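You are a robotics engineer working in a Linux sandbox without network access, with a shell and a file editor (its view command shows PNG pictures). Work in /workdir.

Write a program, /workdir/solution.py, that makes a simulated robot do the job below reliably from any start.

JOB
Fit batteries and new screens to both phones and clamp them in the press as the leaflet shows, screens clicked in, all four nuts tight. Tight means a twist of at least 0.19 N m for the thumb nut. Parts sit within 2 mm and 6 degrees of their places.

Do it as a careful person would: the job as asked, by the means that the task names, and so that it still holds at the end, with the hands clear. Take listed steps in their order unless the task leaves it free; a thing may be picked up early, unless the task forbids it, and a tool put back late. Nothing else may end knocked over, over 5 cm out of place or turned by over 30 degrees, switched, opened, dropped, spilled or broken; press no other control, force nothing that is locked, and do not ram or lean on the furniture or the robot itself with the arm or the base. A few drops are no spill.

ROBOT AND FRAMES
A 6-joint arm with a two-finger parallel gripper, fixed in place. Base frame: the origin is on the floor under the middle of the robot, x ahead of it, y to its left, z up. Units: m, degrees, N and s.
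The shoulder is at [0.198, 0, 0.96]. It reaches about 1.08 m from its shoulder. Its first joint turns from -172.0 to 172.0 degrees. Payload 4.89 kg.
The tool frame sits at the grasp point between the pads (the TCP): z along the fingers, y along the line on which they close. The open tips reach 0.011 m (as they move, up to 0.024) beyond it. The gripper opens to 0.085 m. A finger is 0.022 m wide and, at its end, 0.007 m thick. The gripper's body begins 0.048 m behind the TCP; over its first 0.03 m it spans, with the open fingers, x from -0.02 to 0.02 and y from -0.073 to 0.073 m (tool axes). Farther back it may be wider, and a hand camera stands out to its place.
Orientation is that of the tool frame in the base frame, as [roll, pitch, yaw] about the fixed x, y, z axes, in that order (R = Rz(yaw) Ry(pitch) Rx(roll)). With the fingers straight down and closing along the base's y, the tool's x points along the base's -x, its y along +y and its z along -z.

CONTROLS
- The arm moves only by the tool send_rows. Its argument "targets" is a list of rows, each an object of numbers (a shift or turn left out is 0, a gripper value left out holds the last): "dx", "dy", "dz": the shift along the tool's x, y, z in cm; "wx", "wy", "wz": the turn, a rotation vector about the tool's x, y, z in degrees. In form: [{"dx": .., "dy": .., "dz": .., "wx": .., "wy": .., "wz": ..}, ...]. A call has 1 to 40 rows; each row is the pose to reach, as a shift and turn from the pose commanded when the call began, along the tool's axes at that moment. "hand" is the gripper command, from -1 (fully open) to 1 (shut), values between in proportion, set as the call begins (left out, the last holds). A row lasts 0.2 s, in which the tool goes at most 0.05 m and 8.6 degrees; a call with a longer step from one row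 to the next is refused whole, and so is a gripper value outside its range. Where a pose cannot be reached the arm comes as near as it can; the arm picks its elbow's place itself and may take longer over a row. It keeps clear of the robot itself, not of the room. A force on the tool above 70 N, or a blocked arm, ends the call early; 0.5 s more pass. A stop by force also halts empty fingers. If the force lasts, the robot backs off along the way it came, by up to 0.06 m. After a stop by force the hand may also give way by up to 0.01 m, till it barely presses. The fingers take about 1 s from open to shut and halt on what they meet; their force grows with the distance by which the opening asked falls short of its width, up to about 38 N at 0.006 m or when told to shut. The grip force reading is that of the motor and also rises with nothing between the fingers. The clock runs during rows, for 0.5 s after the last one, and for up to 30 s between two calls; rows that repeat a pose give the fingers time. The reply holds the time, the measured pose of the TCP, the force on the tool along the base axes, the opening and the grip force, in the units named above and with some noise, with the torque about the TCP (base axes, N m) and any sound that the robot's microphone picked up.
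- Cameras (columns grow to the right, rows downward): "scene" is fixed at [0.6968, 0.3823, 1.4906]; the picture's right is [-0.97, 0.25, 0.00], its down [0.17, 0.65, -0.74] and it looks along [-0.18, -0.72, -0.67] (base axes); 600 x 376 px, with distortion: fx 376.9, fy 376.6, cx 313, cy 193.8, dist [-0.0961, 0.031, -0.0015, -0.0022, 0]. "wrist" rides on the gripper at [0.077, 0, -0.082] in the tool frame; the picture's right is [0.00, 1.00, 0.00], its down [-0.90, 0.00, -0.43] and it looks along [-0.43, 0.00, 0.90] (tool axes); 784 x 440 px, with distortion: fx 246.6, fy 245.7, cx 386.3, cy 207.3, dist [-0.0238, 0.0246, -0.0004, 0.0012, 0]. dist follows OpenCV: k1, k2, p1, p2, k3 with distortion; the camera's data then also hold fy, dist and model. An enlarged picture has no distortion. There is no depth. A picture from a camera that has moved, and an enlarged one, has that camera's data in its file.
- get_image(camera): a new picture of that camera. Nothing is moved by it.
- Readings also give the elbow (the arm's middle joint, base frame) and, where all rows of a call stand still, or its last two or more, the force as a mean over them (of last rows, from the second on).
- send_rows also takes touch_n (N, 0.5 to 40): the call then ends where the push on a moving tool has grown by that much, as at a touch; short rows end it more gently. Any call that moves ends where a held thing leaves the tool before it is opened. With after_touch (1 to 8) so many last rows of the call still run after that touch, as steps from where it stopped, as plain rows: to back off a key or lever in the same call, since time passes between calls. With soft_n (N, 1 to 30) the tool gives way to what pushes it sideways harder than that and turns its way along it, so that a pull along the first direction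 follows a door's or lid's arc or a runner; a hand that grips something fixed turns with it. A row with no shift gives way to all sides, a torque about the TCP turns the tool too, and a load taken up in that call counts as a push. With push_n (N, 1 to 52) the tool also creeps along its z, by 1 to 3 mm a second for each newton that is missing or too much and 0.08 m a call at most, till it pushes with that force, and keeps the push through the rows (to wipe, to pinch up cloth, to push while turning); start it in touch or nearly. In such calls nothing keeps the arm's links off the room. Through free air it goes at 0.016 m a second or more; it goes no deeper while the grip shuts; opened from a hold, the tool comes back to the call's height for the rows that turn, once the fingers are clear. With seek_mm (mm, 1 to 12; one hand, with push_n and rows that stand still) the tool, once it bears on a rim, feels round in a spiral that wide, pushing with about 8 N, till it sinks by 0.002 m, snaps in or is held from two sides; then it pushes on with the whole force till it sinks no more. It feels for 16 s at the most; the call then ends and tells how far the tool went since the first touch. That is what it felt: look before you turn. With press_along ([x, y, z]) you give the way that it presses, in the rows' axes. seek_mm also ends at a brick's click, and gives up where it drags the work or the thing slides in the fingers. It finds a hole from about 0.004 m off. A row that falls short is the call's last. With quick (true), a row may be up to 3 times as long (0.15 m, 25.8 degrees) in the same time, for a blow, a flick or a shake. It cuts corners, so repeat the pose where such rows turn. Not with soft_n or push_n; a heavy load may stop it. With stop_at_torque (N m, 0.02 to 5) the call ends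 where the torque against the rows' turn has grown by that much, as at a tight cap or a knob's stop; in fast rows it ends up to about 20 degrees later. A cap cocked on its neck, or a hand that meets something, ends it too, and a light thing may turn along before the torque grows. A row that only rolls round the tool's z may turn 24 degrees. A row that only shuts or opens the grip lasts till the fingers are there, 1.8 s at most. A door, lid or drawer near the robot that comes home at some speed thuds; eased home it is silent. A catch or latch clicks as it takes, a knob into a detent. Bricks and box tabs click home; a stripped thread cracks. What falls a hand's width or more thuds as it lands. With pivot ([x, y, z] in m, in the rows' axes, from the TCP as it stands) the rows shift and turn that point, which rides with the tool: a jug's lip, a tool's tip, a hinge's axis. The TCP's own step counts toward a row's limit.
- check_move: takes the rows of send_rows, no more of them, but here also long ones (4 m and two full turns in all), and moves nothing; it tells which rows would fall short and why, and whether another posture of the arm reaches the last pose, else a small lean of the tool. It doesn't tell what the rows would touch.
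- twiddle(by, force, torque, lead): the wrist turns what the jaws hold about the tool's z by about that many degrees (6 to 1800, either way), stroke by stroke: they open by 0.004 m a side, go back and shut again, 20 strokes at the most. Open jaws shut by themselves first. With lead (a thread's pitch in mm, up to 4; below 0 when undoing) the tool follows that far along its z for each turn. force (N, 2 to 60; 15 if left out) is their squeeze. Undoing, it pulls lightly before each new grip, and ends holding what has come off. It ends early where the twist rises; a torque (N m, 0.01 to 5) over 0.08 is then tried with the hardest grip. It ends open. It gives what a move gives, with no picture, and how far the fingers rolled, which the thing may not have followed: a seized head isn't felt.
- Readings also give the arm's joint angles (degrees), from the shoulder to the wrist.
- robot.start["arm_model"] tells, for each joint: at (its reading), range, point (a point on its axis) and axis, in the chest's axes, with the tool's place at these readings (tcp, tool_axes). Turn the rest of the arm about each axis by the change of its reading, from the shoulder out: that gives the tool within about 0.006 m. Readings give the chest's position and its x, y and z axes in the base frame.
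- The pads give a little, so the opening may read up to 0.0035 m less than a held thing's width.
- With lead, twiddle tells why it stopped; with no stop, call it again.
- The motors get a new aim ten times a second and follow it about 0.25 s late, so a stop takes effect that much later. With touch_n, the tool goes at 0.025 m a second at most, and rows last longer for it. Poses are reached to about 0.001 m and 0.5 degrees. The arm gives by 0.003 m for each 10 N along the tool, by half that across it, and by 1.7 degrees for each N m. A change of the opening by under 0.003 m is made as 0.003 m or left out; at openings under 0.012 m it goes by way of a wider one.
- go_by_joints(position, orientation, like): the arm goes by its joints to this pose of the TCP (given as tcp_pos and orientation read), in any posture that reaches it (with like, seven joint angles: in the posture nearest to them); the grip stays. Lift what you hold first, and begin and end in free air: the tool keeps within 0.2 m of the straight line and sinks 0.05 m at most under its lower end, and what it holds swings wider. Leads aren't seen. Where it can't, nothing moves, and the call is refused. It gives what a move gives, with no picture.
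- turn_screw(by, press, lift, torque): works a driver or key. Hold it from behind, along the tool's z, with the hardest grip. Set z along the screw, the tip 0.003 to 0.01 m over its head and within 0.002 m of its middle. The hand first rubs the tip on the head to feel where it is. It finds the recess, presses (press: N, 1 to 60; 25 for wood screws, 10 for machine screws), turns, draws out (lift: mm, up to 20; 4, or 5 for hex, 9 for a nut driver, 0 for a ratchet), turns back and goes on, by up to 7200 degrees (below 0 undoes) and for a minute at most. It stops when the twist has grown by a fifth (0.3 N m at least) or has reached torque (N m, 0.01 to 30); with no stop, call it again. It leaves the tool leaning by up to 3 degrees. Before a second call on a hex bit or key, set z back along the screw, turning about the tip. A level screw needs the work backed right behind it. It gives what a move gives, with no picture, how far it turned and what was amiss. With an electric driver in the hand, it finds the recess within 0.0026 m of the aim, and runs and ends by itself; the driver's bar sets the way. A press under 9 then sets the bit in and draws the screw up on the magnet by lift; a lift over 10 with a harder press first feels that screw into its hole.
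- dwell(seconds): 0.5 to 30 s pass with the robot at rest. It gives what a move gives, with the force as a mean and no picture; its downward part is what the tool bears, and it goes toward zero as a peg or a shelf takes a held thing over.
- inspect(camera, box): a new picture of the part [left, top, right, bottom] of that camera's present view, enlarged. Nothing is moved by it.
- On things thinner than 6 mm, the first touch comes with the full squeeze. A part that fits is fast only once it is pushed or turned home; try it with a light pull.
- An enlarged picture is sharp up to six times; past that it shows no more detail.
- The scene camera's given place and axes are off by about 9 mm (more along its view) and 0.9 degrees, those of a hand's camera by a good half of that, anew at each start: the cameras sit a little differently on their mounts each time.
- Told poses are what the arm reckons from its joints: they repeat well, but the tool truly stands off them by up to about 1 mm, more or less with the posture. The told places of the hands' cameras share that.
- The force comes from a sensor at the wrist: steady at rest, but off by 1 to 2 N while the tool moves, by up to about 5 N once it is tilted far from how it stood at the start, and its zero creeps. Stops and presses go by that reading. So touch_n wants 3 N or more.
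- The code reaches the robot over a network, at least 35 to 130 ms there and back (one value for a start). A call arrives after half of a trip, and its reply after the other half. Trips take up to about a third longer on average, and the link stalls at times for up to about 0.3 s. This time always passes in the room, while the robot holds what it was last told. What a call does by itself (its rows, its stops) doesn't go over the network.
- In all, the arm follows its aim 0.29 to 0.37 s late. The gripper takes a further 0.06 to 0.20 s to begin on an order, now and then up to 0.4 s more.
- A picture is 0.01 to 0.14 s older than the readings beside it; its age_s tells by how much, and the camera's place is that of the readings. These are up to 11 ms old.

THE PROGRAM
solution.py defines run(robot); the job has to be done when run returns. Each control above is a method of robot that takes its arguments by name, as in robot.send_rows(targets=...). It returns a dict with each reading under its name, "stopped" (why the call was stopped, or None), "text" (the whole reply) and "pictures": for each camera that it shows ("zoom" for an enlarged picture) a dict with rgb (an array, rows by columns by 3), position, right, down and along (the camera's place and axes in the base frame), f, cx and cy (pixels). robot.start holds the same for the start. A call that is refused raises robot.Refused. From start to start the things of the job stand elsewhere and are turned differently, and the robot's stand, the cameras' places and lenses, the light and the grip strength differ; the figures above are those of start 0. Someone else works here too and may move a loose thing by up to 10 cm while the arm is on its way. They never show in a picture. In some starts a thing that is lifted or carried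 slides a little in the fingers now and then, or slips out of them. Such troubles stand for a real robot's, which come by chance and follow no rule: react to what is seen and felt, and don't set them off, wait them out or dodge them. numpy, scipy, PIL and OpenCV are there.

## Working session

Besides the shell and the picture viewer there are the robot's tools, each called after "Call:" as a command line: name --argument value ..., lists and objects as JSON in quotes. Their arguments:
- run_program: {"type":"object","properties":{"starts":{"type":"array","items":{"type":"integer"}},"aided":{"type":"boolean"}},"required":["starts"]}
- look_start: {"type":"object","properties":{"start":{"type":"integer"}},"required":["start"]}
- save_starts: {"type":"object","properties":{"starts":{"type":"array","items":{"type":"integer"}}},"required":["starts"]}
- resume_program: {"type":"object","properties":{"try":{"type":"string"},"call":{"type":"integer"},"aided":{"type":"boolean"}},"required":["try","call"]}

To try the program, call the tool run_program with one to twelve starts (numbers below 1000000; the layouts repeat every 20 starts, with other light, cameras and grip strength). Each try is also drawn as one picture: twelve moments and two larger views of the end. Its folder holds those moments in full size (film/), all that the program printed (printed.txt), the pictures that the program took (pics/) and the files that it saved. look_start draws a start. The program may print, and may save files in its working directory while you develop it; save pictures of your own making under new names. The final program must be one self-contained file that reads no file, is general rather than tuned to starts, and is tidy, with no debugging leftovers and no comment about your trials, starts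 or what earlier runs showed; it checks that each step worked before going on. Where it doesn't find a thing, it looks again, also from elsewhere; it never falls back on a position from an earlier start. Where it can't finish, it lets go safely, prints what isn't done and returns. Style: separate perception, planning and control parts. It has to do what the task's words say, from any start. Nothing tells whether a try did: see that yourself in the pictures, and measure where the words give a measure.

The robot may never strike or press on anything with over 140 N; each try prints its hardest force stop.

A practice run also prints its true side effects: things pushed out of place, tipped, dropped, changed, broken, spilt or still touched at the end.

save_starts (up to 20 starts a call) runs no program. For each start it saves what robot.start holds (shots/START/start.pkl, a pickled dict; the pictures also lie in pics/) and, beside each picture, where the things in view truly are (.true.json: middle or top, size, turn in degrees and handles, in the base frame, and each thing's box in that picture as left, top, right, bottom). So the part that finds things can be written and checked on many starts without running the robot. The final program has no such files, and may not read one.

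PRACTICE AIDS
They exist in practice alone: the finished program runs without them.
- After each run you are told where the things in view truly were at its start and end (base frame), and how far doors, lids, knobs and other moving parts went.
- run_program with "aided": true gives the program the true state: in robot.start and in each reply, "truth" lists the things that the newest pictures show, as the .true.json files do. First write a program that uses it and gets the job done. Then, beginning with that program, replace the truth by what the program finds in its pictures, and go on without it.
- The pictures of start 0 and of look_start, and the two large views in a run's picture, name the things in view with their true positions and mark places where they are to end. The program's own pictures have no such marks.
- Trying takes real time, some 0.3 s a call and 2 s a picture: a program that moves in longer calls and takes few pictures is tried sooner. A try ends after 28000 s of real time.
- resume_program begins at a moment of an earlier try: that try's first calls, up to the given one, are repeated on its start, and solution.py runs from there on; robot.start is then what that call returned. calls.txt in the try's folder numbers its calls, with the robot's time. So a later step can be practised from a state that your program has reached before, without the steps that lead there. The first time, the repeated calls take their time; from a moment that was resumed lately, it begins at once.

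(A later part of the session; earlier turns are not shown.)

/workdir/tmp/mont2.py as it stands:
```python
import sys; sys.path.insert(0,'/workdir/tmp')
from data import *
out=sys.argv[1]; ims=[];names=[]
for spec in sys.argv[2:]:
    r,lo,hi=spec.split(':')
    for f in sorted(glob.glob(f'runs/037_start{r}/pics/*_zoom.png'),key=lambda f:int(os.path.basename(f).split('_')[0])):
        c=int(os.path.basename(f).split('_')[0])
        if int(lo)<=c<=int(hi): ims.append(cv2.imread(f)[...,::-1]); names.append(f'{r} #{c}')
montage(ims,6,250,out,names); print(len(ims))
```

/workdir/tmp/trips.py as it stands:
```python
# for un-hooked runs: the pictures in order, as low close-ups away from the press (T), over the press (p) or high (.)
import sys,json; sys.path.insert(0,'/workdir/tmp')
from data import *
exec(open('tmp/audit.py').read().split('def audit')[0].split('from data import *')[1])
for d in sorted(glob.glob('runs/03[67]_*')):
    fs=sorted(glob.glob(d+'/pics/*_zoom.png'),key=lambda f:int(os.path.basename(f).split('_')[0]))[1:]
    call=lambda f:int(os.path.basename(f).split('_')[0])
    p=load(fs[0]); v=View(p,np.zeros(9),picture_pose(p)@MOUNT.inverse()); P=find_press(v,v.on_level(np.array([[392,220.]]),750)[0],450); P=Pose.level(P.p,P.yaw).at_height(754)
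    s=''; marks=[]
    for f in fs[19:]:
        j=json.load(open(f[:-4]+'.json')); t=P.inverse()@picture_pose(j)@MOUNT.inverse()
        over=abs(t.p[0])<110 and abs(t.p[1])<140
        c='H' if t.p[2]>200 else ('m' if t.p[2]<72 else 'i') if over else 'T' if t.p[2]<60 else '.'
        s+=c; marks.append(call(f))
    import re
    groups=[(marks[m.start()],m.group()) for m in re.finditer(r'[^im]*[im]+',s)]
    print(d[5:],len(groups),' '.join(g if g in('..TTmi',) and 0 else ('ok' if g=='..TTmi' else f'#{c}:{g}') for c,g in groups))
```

View /workdir/tmp/a.png

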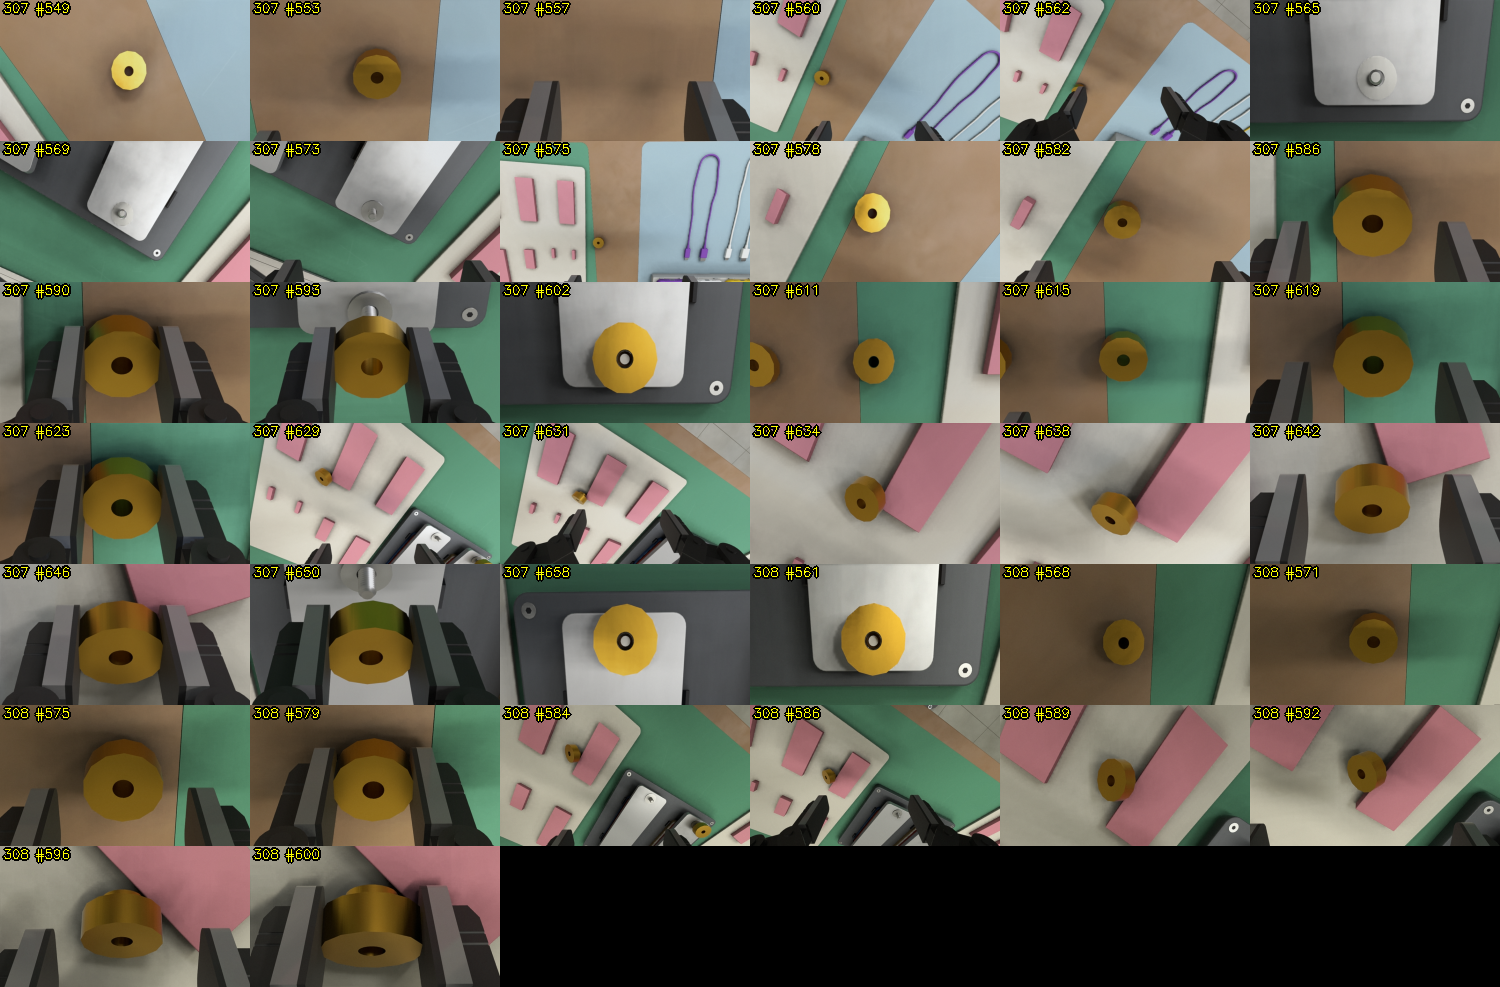

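View /workdir/tmp/b.png

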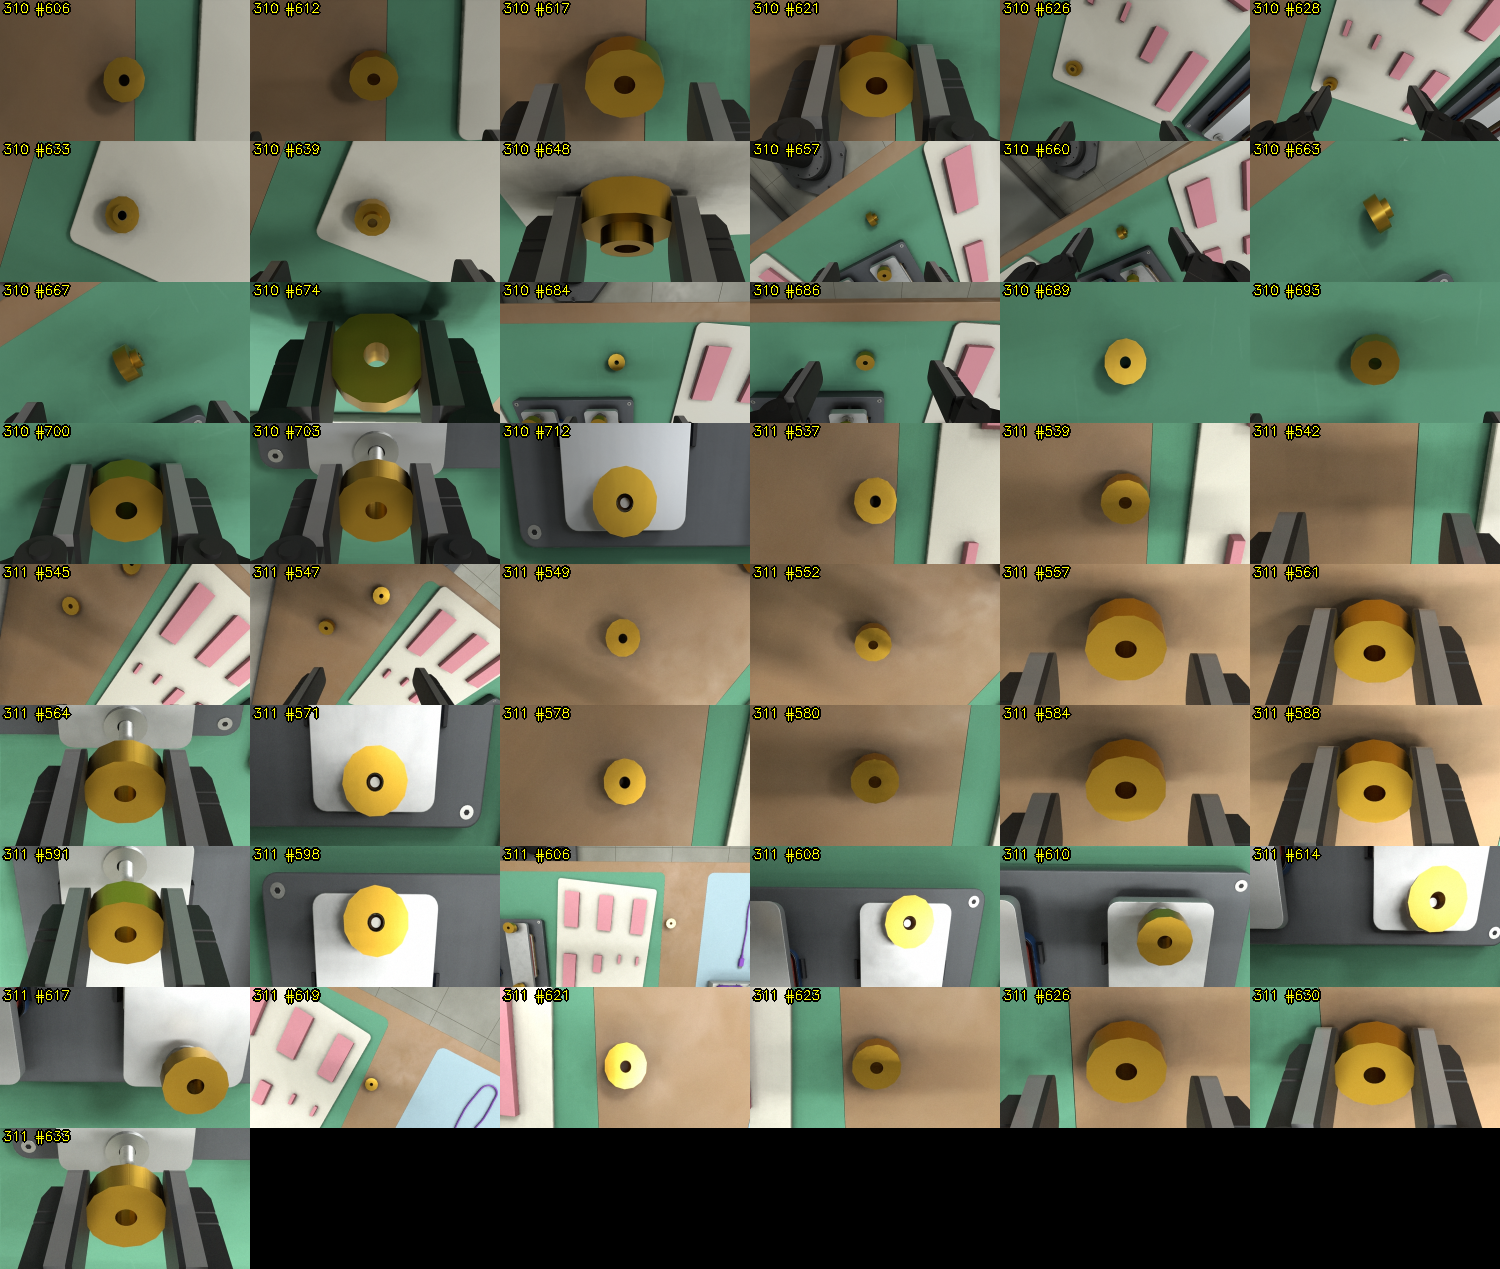

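Call:
run_program --starts '[313,314,315,316,317,318,319]'

```text
start 313: the program ran to its end; ended at 2133 s after 1242 calls; force stops 0; side effects: none; picture: runs/038_start313/film.png
truly, at the start (base frame, m): gold phone body middle [0.606, -0.224, 0.756], turned -136.0 degrees; slim battery middle [0.759, -0.27, 0.755], turned -136.0 degrees; silicone pad middle [0.732, -0.101, 0.755], turned -136.0 degrees; press plate middle [0.728, -0.349, 0.757], turned -136.0 degrees; washer middle [0.788, -0.214, 0.754], turned -136.0 degrees; washer middle [0.824, -0.179, 0.754], turned -136.0 degrees; blue phone body middle [0.332, -0.459, 0.756], turned -134.0 degrees; slim battery middle [0.379, -0.612, 0.755], turned -134.0 degrees; silicone pad middle [0.21, -0.585, 0.755], turned -134.0 degrees; press plate middle [0.458, -0.58, 0.757], turned -134.0 degrees; washer middle [0.323, -0.641, 0.754], turned -134.0 degrees; washer middle [0.288, -0.677, 0.754], turned -134.0 degrees; white screen middle [0.669, -0.162, 0.754], turned -136.0 degrees; thumb nut middle [0.712, -0.474, 0.747], turned -122.0 degrees; thumb nut middle [0.914, -0.105, 0.747], turned -63.0 degrees; black screen middle [0.271, -0.522, 0.754], turned -134.0 degrees
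truly, at the end (base frame, m): gold phone body middle [0.59, -0.389, 0.757], turned -135.0 degrees; silicone pad middle [0.589, -0.389, 0.764], turned -136.0 degrees; press plate middle [0.59, -0.39, 0.771], turned -135.0 degrees; blue phone body middle [0.517, -0.463, 0.757], turned -135.0 degrees; silicone pad middle [0.517, -0.463, 0.765], turned -135.0 degrees; press plate middle [0.517, -0.463, 0.771], turned -135.0 degrees; washer middle [0.571, -0.517, 0.776], turned -134.0 degrees; white screen middle [0.59, -0.389, 0.761], turned -135.0 degrees; thumb nut middle [0.535, -0.334, 0.784], turned 172.0 degrees; thumb nut middle [0.645, -0.444, 0.784], turned -161.0 degrees; black screen middle [0.517, -0.463, 0.761], turned -135.0 degrees; thumb nut middle [0.461, -0.407, 0.785], turned 155.0 degrees; thumb nut middle [0.571, -0.518, 0.785], turned 166.0 degrees; parts board middle [0.34, -0.588, 0.746], turned -134.0 degrees; parts board middle [0.735, -0.231, 0.746], turned -136.0 degrees; leaflet middle [0.785, -0.597, 0.873], turned -136.0 degrees

start 314: the program ran to its end; ended at 1967 s after 1169 calls; force stops 0; side effects: none; picture: runs/038_start314/film.png
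truly, at the start (base frame, m): gold phone body middle [0.618, -0.125, 0.756], turned -137.0 degrees; slim battery middle [0.77, -0.173, 0.755], turned -137.0 degrees; silicone pad middle [0.745, -0.004, 0.755], turned -137.0 degrees; press plate middle [0.738, -0.252, 0.757], turned -137.0 degrees; washer middle [0.8, -0.117, 0.754], turned -137.0 degrees; washer middle [0.837, -0.083, 0.754], turned -137.0 degrees; blue phone body middle [0.376, -0.346, 0.756], turned -136.0 degrees; slim battery middle [0.416, -0.501, 0.755], turned -136.0 degrees; silicone pad middle [0.248, -0.468, 0.755], turned -136.0 degrees; press plate middle [0.497, -0.473, 0.757], turned -136.0 degrees; washer middle [0.359, -0.528, 0.754], turned -136.0 degrees; washer middle [0.323, -0.563, 0.754], turned -136.0 degrees; white screen middle [0.681, -0.064, 0.754], turned -137.0 degrees; thumb nut middle [0.702, -0.37, 0.747], turned 142.0 degrees; thumb nut middle [0.966, -0.049, 0.747], turned 7.0 degrees; black screen middle [0.312, -0.407, 0.754], turned -136.0 degrees
truly, at the end (base frame, m): gold phone body middle [0.625, -0.283, 0.757], turned -135.0 degrees; silicone pad middle [0.625, -0.283, 0.765], turned -135.0 degrees; press plate middle [0.624, -0.283, 0.771], turned -135.0 degrees; blue phone body middle [0.551, -0.357, 0.757], turned -135.0 degrees; silicone pad middle [0.552, -0.358, 0.765], turned -135.0 degrees; press plate middle [0.551, -0.357, 0.771], turned -135.0 degrees; washer middle [0.606, -0.412, 0.776], turned -139.0 degrees; white screen middle [0.625, -0.283, 0.761], turned -135.0 degrees; thumb nut middle [0.57, -0.228, 0.784], turned 77.0 degrees; thumb nut middle [0.68, -0.338, 0.784], turned -60.0 degrees; black screen middle [0.551, -0.357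, 0.761], turned -135.0 degrees; thumb nut middle [0.496, -0.301, 0.785], turned 158.0 degrees; thumb nut middle [0.607, -0.412, 0.785], turned -118.0 degrees; parts board middle [0.747, -0.133, 0.746], turned -137.0 degrees; parts board middle [0.378, -0.476, 0.746], turned -136.0 degrees; leaflet middle [0.803, -0.54, 0.873], turned -139.0 degrees

start 315: the program ran to its end; ended at 2079 s after 1204 calls; force stops 0; side effects: none; picture: runs/038_start315/film.png
truly, at the start (base frame, m): gold phone body middle [0.621, -0.156, 0.756], turned -131.0 degrees; slim battery middle [0.777, -0.189, 0.755], turned -131.0 degrees; silicone pad middle [0.736, -0.023, 0.755], turned -131.0 degrees; press plate middle [0.753, -0.271, 0.757], turned -131.0 degrees; washer middle [0.802, -0.13, 0.754], turned -131.0 degrees; washer middle [0.835, -0.093, 0.754], turned -131.0 degrees; blue phone body middle [0.336, -0.374, 0.756], turned -134.0 degrees; slim battery middle [0.382, -0.528, 0.755], turned -134.0 degrees; silicone pad middle [0.213, -0.5, 0.755], turned -134.0 degrees; press plate middle [0.461, -0.497, 0.757], turned -134.0 degrees; white screen middle [0.678, -0.089, 0.754], turned -131.0 degrees; thumb nut middle [0.649, -0.455, 0.747], turned 10.0 degrees; thumb nut middle [0.925, -0.142, 0.752], turned 96.0 degrees; black screen middle [0.275, -0.437, 0.754], turned -134.0 degrees; thumb nut middle [0.21, -0.648, 0.747], turned 4.0 degrees; thumb nut middle [0.438, -0.618, 0.752], turned -53.0 degrees
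truly, at the end (base frame, m): gold phone body middle [0.59, -0.318, 0.757], turned -135.0 degrees; silicone pad middle [0.59, -0.319, 0.765], turned -135.0 degrees; press plate middle [0.59, -0.319, 0.771], turned -135.0 degrees; blue phone body middle [0.517, -0.392, 0.757], turned -135.0 degrees; silicone pad middle [0.517, -0.392, 0.765], turned -135.0 degrees; press plate middle [0.516, -0.392, 0.771], turned -135.0 degrees; washer middle [0.572, -0.447, 0.776], turned -134.0 degrees; white screen middle [0.59, -0.318, 0.761], turned -135.0 degrees; thumb nut middle [0.535, -0.263, 0.785], turned -18.0 degrees; thumb nut middle [0.571, -0.447, 0.785], turned 104.0 degrees; black screen middle [0.517, -0.392, 0.761], turned -135.0 degrees; thumb nut middle [0.461, -0.337, 0.785], turned 1.0 degrees; thumb nut middle [0.645, -0.373, 0.785], turned -70.0 degrees; parts board middle [0.343, -0.504, 0.746], turned -134.0 degrees; parts board middle [0.75, -0.152, 0.746], turned -131.0 degrees; leaflet middle [0.75, -0.607, 0.873], turned -141.0 degrees

start 316: the program ran to its end; ended at 2127 s after 1256 calls; force stops 0; side effects: none; picture: runs/038_start316/film.png
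truly, at the start (base frame, m): gold phone body middle [0.617, -0.134, 0.756], turned -127.0 degrees; slim battery middle [0.776, -0.155, 0.755], turned -127.0 degrees; silicone pad middle [0.722, 0.007, 0.755], turned -127.0 degrees; press plate middle [0.757, -0.239, 0.757], turned -127.0 degrees; washer middle [0.796, -0.095, 0.754], turned -127.0 degrees; washer middle [0.825, -0.055, 0.754], turned -127.0 degrees; blue phone body middle [0.406, -0.349, 0.756], turned -137.0 degrees; slim battery middle [0.443, -0.505, 0.755], turned -137.0 degrees; silicone pad middle [0.276, -0.468, 0.755], turned -137.0 degrees; press plate middle [0.525, -0.477, 0.757], turned -137.0 degrees; washer middle [0.386, -0.531, 0.754], turned -137.0 degrees; washer middle [0.349, -0.565, 0.754], turned -137.0 degrees; white screen middle [0.669, -0.064, 0.754], turned -127.0 degrees; thumb nut middle [0.871, -0.08, 0.752], turned -153.0 degrees; thumb nut middle [0.986, -0.082, 0.747], turned -143.0 degrees; black screen middle [0.341, -0.409, 0.754], turned -137.0 degrees
truly, at the end (base frame, m): gold phone body middle [0.625, -0.284, 0.757], turned -135.0 degrees; silicone pad middle [0.625, -0.284, 0.764], turned -135.0 degrees; press plate middle [0.625, -0.284, 0.771], turned -135.0 degrees; blue phone body middle [0.552, -0.356, 0.757], turned -135.0 degrees; silicone pad middle [0.551, -0.356, 0.765], turned -135.0 degrees; press plate middle [0.553, -0.356, 0.771], turned -135.0 degrees; washer middle [0.607, -0.411, 0.776], turned -141.0 degrees; white screen middle [0.625, -0.284, 0.761], turned -135.0 degrees; thumb nut middle [0.68, -0.338, 0.784], turned 116.0 degrees; thumb nut middle [0.607, -0.412, 0.784], turned 124.0 degrees; black screen middle [0.552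, -0.356, 0.761], turned -135.0 degrees; thumb nut middle [0.57, -0.228, 0.784], turned -10.0 degrees; thumb nut middle [0.496, -0.301, 0.784], turned -57.0 degrees; parts board middle [0.406, -0.478, 0.746], turned -137.0 degrees; parts board middle [0.746, -0.121, 0.746], turned -127.0 degrees; leaflet middle [0.71, -0.606, 0.873], turned -134.0 degrees

start 317: the program ran to its end; ended at 2339 s after 1275 calls; force stops 0; side effects: none; picture: runs/038_start317/film.png
truly, at the start (base frame, m): gold phone body middle [0.592, -0.09, 0.756], turned -142.0 degrees; slim battery middle [0.74, -0.154, 0.755], turned -142.0 degrees; silicone pad middle [0.732, 0.017, 0.755], turned -142.0 degrees; press plate middle [0.699, -0.229, 0.757], turned -142.0 degrees; washer middle [0.775, -0.101, 0.754], turned -142.0 degrees; washer middle [0.814, -0.071, 0.754], turned -142.0 degrees; blue phone body middle [0.338, -0.373, 0.756], turned -139.0 degrees; slim battery middle [0.372, -0.53, 0.755], turned -139.0 degrees; silicone pad middle [0.206, -0.489, 0.755], turned -139.0 degrees; press plate middle [0.454, -0.505, 0.757], turned -139.0 degrees; washer middle [0.314, -0.554, 0.754], turned -139.0 degrees; washer middle [0.276, -0.587, 0.754], turned -139.0 degrees; white screen middle [0.662, -0.037, 0.754], turned -142.0 degrees; thumb nut middle [0.415, -0.232, 0.747], turned 68.0 degrees; thumb nut middle [0.866, -0.21, 0.752], turned 40.0 degrees; black screen middle [0.272, -0.431, 0.754], turned -139.0 degrees
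truly, at the end (base frame, m): gold phone body middle [0.555, -0.283, 0.757], turned -135.0 degrees; silicone pad middle [0.554, -0.283, 0.765], turned -135.0 degrees; press plate middle [0.554, -0.283, 0.771], turned -135.0 degrees; blue phone body middle [0.481, -0.357, 0.757], turned -135.0 degrees; silicone pad middle [0.481, -0.357, 0.764], turned -135.0 degrees; press plate middle [0.481, -0.357, 0.771], turned -135.0 degrees; washer middle [0.535, -0.412, 0.776], turned -141.0 degrees; white screen middle [0.555, -0.283, 0.761], turned -135.0 degrees; thumb nut middle [0.499, -0.228, 0.785], turned 70.0 degrees; thumb nut middle [0.61, -0.338, 0.785], turned 25.0 degrees; black screen middle [0.481, -0.357, 0.761], turned -135.0 degrees; thumb nut middle [0.426, -0.301, 0.784], turned -24.0 degrees; thumb nut middle [0.536, -0.412, 0.784], turned 24.0 degrees; parts board middle [0.335, -0.503, 0.746], turned -139.0 degrees; parts board middle [0.72, -0.112, 0.746], turned -142.0 degrees; leaflet middle [0.693, -0.607, 0.873], turned -133.0 degrees

start 318: the program ran to its end; ended at 2213 s after 1290 calls; force stops 0; side effects: none; picture: runs/038_start318/film.png
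truly, at the start (base frame, m): gold phone body middle [0.485, -0.085, 0.756], turned -137.0 degrees; slim battery middle [0.637, -0.135, 0.755], turned -137.0 degrees; silicone pad middle [0.614, 0.034, 0.755], turned -137.0 degrees; press plate middle [0.603, -0.214, 0.757], turned -137.0 degrees; washer middle [0.667, -0.08, 0.754], turned -137.0 degrees; washer middle [0.704, -0.046, 0.754], turned -137.0 degrees; blue phone body middle [0.228, -0.353, 0.756], turned -132.0 degrees; slim battery middle [0.28, -0.504, 0.755], turned -132.0 degrees; silicone pad middle [0.11, -0.484, 0.755], turned -132.0 degrees; press plate middle [0.358, -0.469, 0.757], turned -132.0 degrees; washer middle [0.225, -0.535, 0.754], turned -132.0 degrees; washer middle [0.192, -0.573, 0.754], turned -132.0 degrees; white screen middle [0.549, -0.026, 0.754], turned -137.0 degrees; thumb nut middle [0.748, 0.089, 0.747], turned -71.0 degrees; thumb nut middle [0.87, -0.219, 0.747], turned 63.0 degrees; black screen middle [0.169, -0.418, 0.754], turned -132.0 degrees
truly, at the end (base frame, m): gold phone body middle [0.484, -0.283, 0.757], turned -135.0 degrees; silicone pad middle [0.484, -0.283, 0.764], turned -135.0 degrees; press plate middle [0.484, -0.283, 0.771], turned -135.0 degrees; blue phone body middle [0.41, -0.357, 0.757], turned -135.0 degrees; press plate middle [0.411, -0.357, 0.771], turned -135.0 degrees; washer middle [0.466, -0.411, 0.776], turned -129.0 degrees; white screen middle [0.484, -0.283, 0.761], turned -135.0 degrees; thumb nut middle [0.539, -0.338, 0.784], turned -157.0 degrees; thumb nut middle [0.429, -0.228, 0.784], turned 15.0 degrees; black screen middle [0.41, -0.357, 0.761], turned -135.0 degrees; thumb nut middle [0.355, -0.301, 0.784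], turned 163.0 degrees; thumb nut middle [0.465, -0.412, 0.784], turned 141.0 degrees; parts board middle [0.24, -0.482, 0.746], turned -132.0 degrees; leaflet middle [0.716, -0.416, 0.873], turned -136.0 degrees; parts board middle [0.614, -0.096, 0.746], turned -137.0 degrees

start 319: the program ran to its end; ended at 2070 s after 1235 calls; force stops 0; side effects: none; picture: runs/038_start319/film.png
truly, at the start (base frame, m): gold phone body middle [0.636, -0.2, 0.756], turned -137.0 degrees; slim battery middle [0.789, -0.249, 0.755], turned -137.0 degrees; silicone pad middle [0.765, -0.08, 0.755], turned -137.0 degrees; press plate middle [0.755, -0.328, 0.757], turned -137.0 degrees; washer middle [0.819, -0.194, 0.754], turned -137.0 degrees; washer middle [0.856, -0.16, 0.754], turned -137.0 degrees; blue phone body middle [0.363, -0.475, 0.756], turned -136.0 degrees; slim battery middle [0.404, -0.63, 0.755], turned -136.0 degrees; silicone pad middle [0.237, -0.597, 0.755], turned -136.0 degrees; press plate middle [0.485, -0.601, 0.757], turned -136.0 degrees; washer middle [0.347, -0.657, 0.754], turned -136.0 degrees; washer middle [0.311, -0.692, 0.754], turned -136.0 degrees; white screen middle [0.701, -0.14, 0.754], turned -137.0 degrees; thumb nut middle [0.669, -0.47, 0.747], turned 110.0 degrees; thumb nut middle [0.912, -0.286, 0.752], turned -165.0 degrees; black screen middle [0.3, -0.536, 0.754], turned -136.0 degrees
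truly, at the end (base frame, m): gold phone body middle [0.625, -0.354, 0.757], turned -135.0 degrees; silicone pad middle [0.625, -0.354, 0.764], turned -135.0 degrees; press plate middle [0.625, -0.354, 0.771], turned -135.0 degrees; blue phone body middle [0.552, -0.427, 0.757], turned -135.0 degrees; silicone pad middle [0.551, -0.427, 0.765], turned -136.0 degrees; press plate middle [0.552, -0.428, 0.771], turned -135.0 degrees; washer middle [0.607, -0.483, 0.776], turned -139.0 degrees; white screen middle [0.625, -0.354, 0.761], turned -135.0 degrees; thumb nut middle [0.68, -0.409, 0.784], turned 27.0 degrees; thumb nut middle [0.607, -0.482, 0.784], turned 124.0 degrees; black screen middle [0.552, -0.427, 0.761], turned -135.0 degrees; thumb nut middle [0.496, -0.372, 0.784], turned 99.0 degrees; thumb nut middle [0.57, -0.298, 0.784], turned 120.0 degrees; parts board middle [0.765, -0.209, 0.746], turned -137.0 degrees; parts board middle [0.366, -0.605, 0.746], turned -136.0 degrees; leaflet middle [0.88, -0.562, 0.873], turned -137.0 degrees
```

```bash
cd /workdir && md5sum solution.py runs/038_start319/solution.py && for r in runs/038_start*; do echo "== $r: printed: [$(cat $r/printed.txt)]"; done; python3 tmp/audit.py 038 2>&1 | cut -c1-420; sed -i "s/runs\/03\[67\]_\*/runs\/038_*/" tmp/trips.py && python3 tmp/trips.py
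```

```text
ef80734277bb381d6c59afda4ef40edf  solution.py
ef80734277bb381d6c59afda4ef40edf  runs/038_start319/solution.py
== runs/038_start313: printed: []
== runs/038_start314: printed: []
== runs/038_start315: printed: []
== runs/038_start316: printed: []
== runs/038_start317: printed: []
== runs/038_start318: printed: []
== runs/038_start319: printed: []
038_start313 gold  #87[-0.3  0.3 -0.2] | blue  #120[-0.1  0.5 -0.1] | batte #153[ 0.1  0.5 -0.1] | batte #183[-0.5  0.3 -0. ] | white #213[-0.3  0.6 -0. ] | black #251[-0.6  1.   0.4] #261[-0.1  0.3 -0.1] | pad #297[-0.3 -0.2 -0.5] | pad #326[ 0.2  0.5 -0.2] | plate #355[ 0.3  0.5 -0.1] | plate #383[ 0.   0.  -0.1]
038_start314 gold  #87[-0.2 -0.1  0.3] | blue  #119[-0.3  0.3 -0. ] | batte #150[-0.2  0.5  0.2] | batte #180[-0.2  0.  -0.3] | white #210[-0.2  0.1 -0. ] | black #249[ 0.1 -0.2  0. ] | pad #283[-0.2 -0.3 -0. ] | pad #312[-0.   1.   0.4] | plate #341[ 0.2  0.  -0.3] | plate #442[-0.1 -0.6 -0.3]
038_start315 gold  #87[-0.1 -0.4  0.1] | blue  #119[-0.2  0.3  0.1] | batte #150[-0.1 -0.4 -0.2] | batte #180[0.1 0.  0.2] | white #210[-0.1 -0.   0.1] | black #246[0.  0.1 0.1] | pad #283[ 0.5 -0.1  0.1] | pad #312[-0.2  0.2  0. ] | plate #341[ 0.2 -0.5  0.1] | plate #370[-0.4 -0.1  0. ]
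038_start316 gold  #87[-0.  -0.1  0.2] | blue  #119[-0.5 -0.   0.1] | batte #150[0.5 0.  0.4] | batte #180[-0.3 -0.1 -0.2] | white #210[ 0.2  0.3 -0.1] | black #244[-0.1 -0.2  0.3] | pad #278[-0.1  0.4 -0.3] | pad #307[ 0.2 -0.8  0.1] | plate #336[ 0.3  0.7 -0.3] | plate #364[-0.5  0.3 -0.1]
038_start317 gold  #87[-0.1 -0.3 -0.1] | blue  #119[ 0.   0.1 -0. ] | batte #150[-0.1 -0.2  0.1] | batte #179[ 0.1 -0.3  0.1] | white #209[-0.3  0.1 -0.1] | black #246[-0.4 -0.4 -0. ] | pad #283[ 0.4 -0.9  0.2] | pad #312[ 0.6 -0.1  0.2] | plate #340[ 0.4 -0.4 -0.1] | plate #369[ 0.2  0.5 -0.2]
038_start318 gold  #87[-0.1  0.3 -0.1] | blue  #119[-0.   0.3 -0.2] | batte #150[-0.3  0.   0. ] | batte #180[ 0.1  1.8 -0.4] #190[ 0.1  0.6 -0. ] | white #220[-0.   0.4 -0.2] | black #255[ 0.5 -0.6  0.3] | pad #290[ 0.1 -0.5  0.3] | pad #319[-0.4 -0.6  0.2] | plate #348[-0.3  0.5 -0.2] | plate #376[-0.2  0.1 -0. ]
038_start319 gold  #86[-0.4  0.4  0.1] | blue  #118[0.1 0.2 0.1] | batte #148[-0.3  0.9  0.4] | batte #178[ 0.1 -0.2  0.1] | white #208[-0.4  0.2  0. ] | black #246[0.1 0.1 0.3] | pad #282[-0.3 -0.4  0.1] | pad #311[ 0.1 -0.3 -0.4] | plate #340[-0.3  0.5 -0. ] | plate #368[0.1 0.6 0.2]
038_start313 19 ok ok ok ok ok #229:..TTmii ok ok ok ok #391:.TTTmi #421:.TTTm #445:..TTTmi #484:.TTTmmmm #523:...TTii #560:.TTmi #593:.TTTm #616:..TTTmi #658:.TTTm
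038_start314 20 ok ok ok ok ok ok ok ok ok #348:..TTi #365:.......i #389:..........TTmi #449:.TTTmi #478:.TTTm #498:..TTTmi #535:.TTTm #557:..mmmmi #596:..TTm #616:...TTmi #653:..TTm
038_start315 18 ok ok ok ok ok ok ok ok ok ok #377:.TTTmi #407:.TTTm #429:..TTTmi #463:.TTTm #483:...mmmi #524:..TTm #548:...TT....TTmi #605:..TTm
038_start316 20 ok ok ok ok ok ok ok ok ok ok #372:.TTTmi #401:.TTTm #424:..TTTmi #462:..TTm #485:...mmmi #528:..T....TTm #568:...TTmi #606:Hii #614:.m #621:....TTi
038_start317 18 ok ok ok ok ok ok ok ok ok ok #377:.TTTmi #406:.TTTm #428:..TTTmi #465:.TTTm #487:.immmmi #525:..TTm #551:...TTmi #590:..T....TTm
038_start318 19 ok ok ok #158:..TTmii ok ok ok ok ok ok #384:.TTTmi #411:.TTTm #434:..TTTmi #471:.m #480:.TTTm #501:...TTmi #546:..TTm #569:...TTmi #607:..TTm
038_start319 18 ok ok ok ok ok ok ok ok ok ok #376:.TTTmi #405:.TTTm #427:..TTTmi #467:.TTTm #490:...TTmi #529:.mmmm #554:...TTmi #592:..TTm
```

View /workdir/runs/038_start317/film.png

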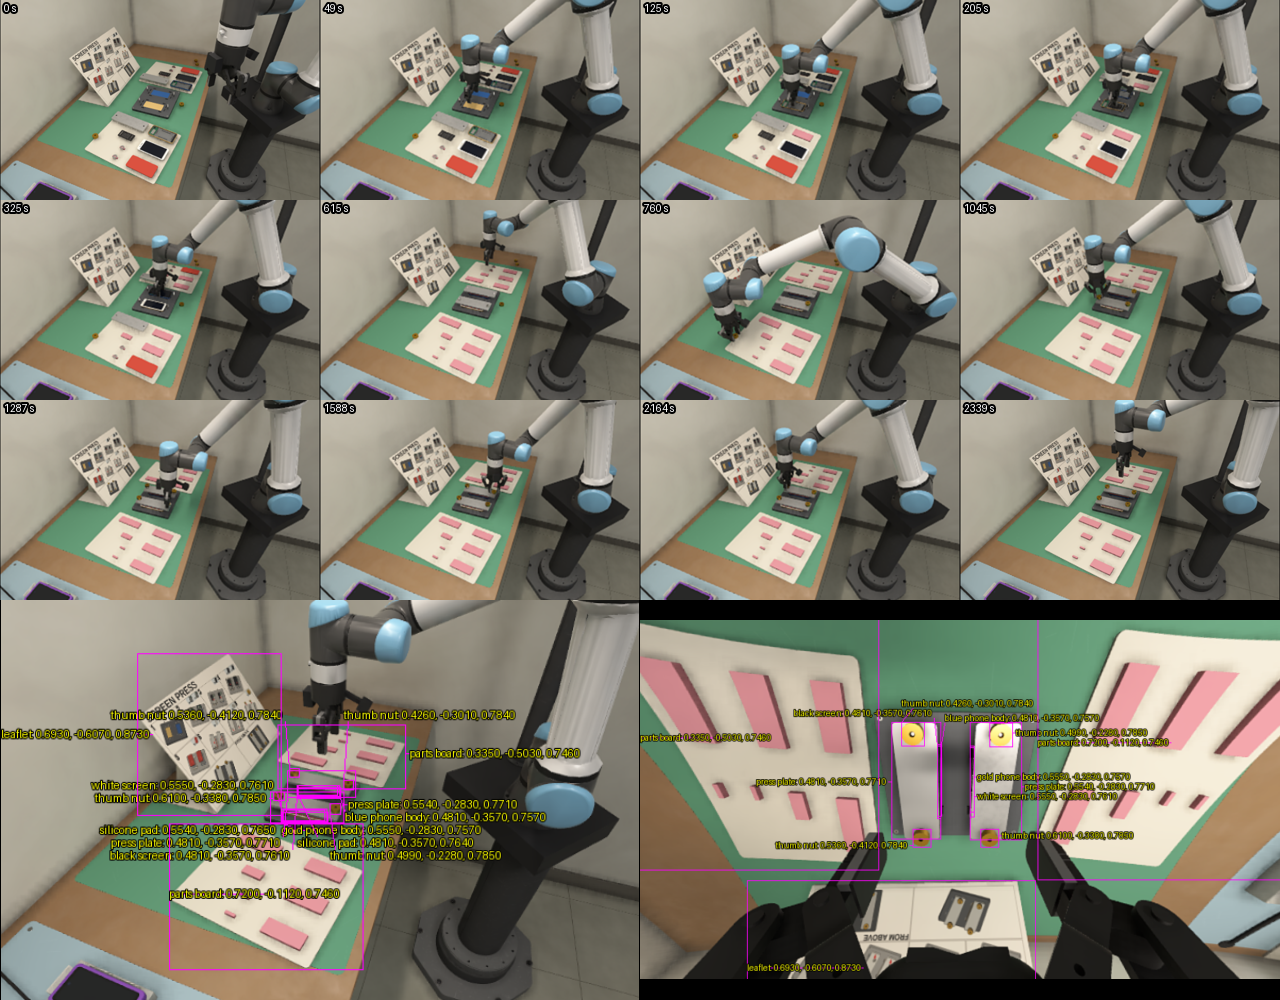

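```bash
cd /workdir && sed -i 's/037_start/038_start/' tmp/mont2.py && python3 tmp/mont2.py tmp/a.png 313:484:560 314:348:442 318:455:482; python3 tmp/mont2.py tmp/b.png 315:555:598 316:528:560 316:598:650 317:590:622
```

```text
48
46
```

View /workdir/tmp/a.png

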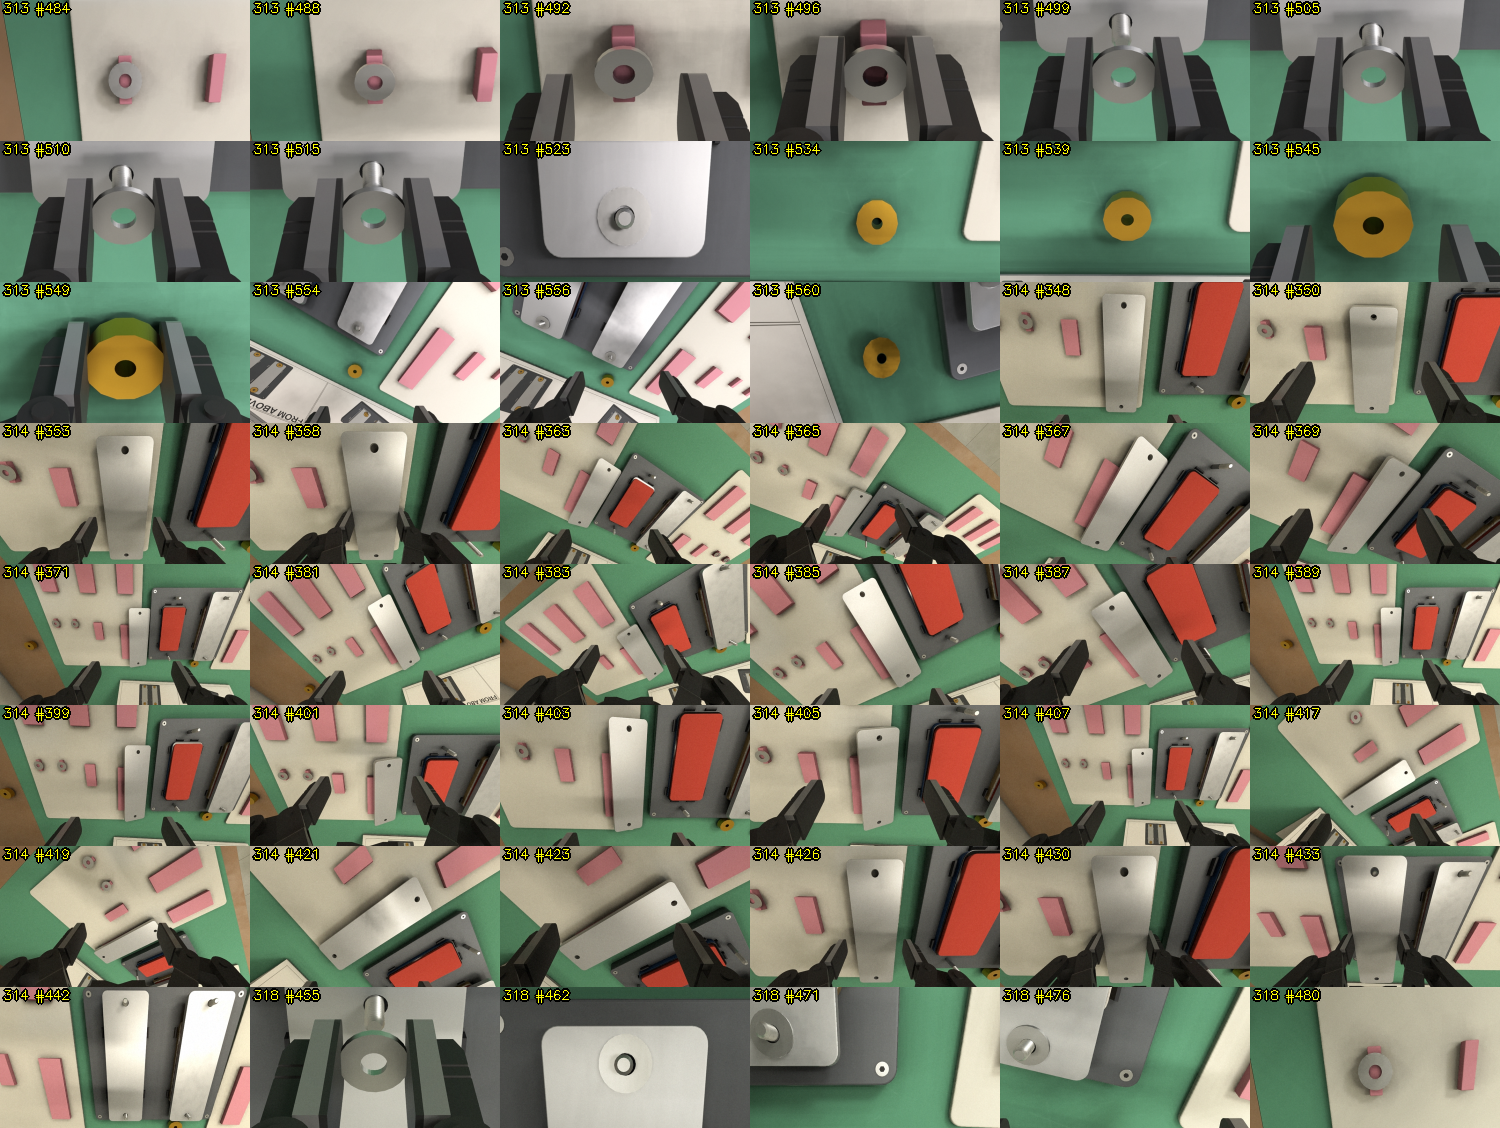

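View /workdir/tmp/b.png

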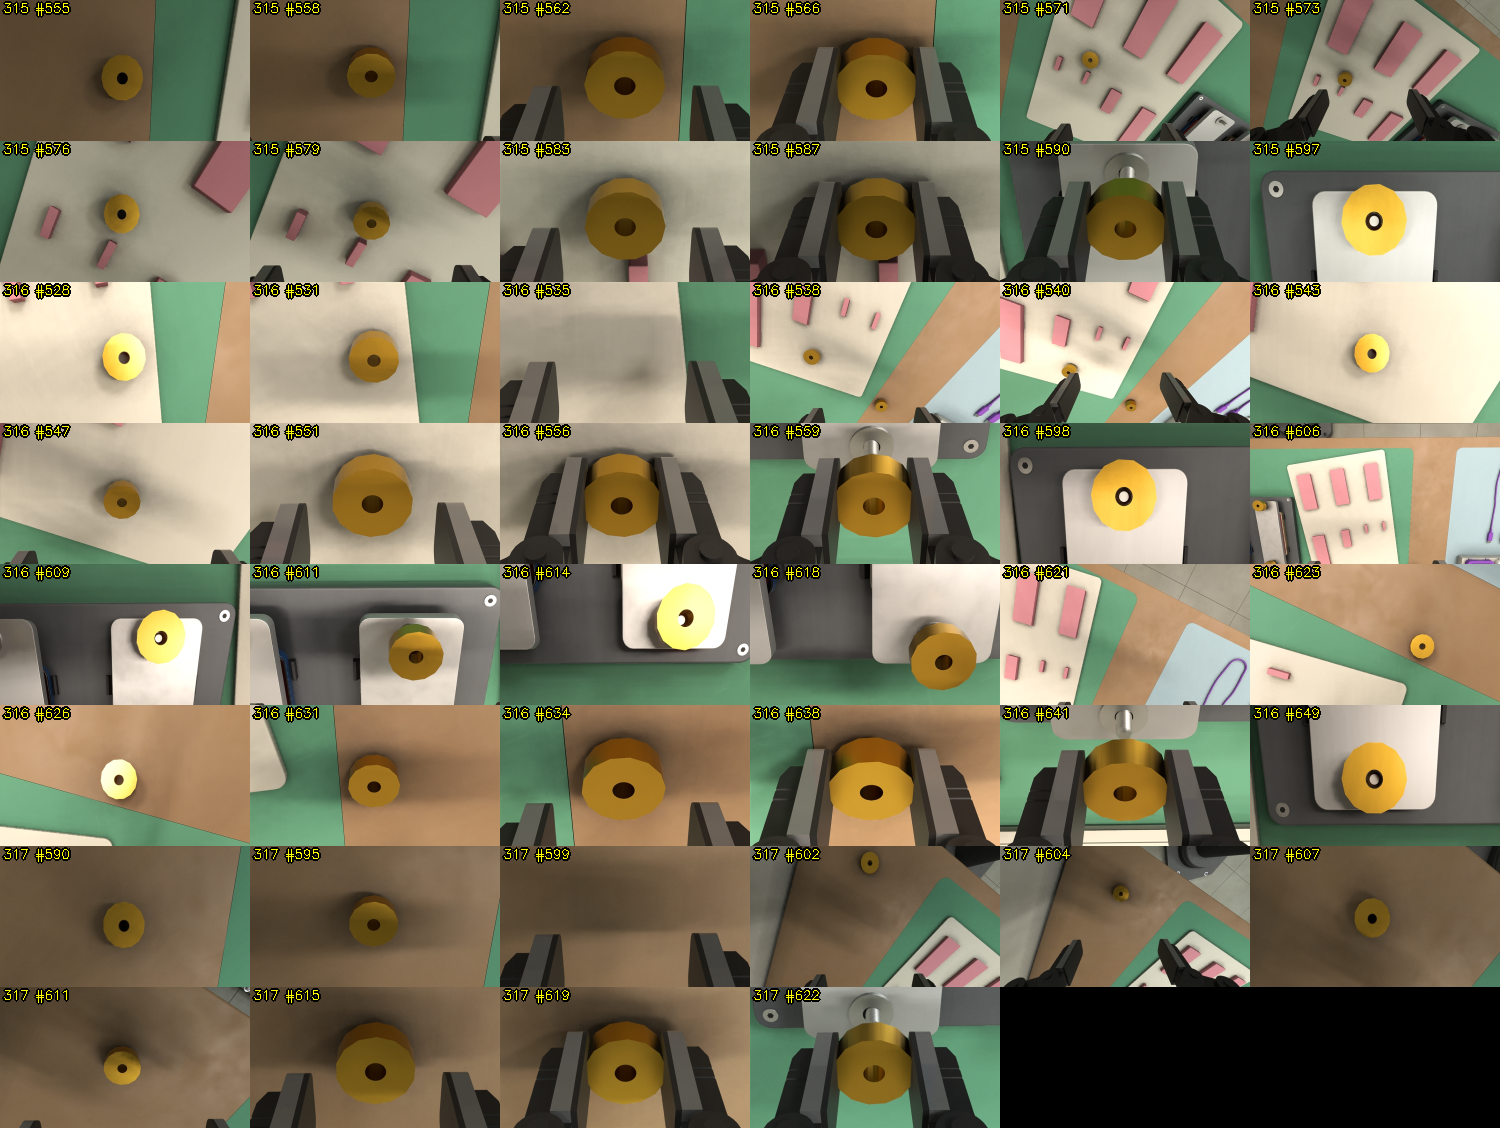

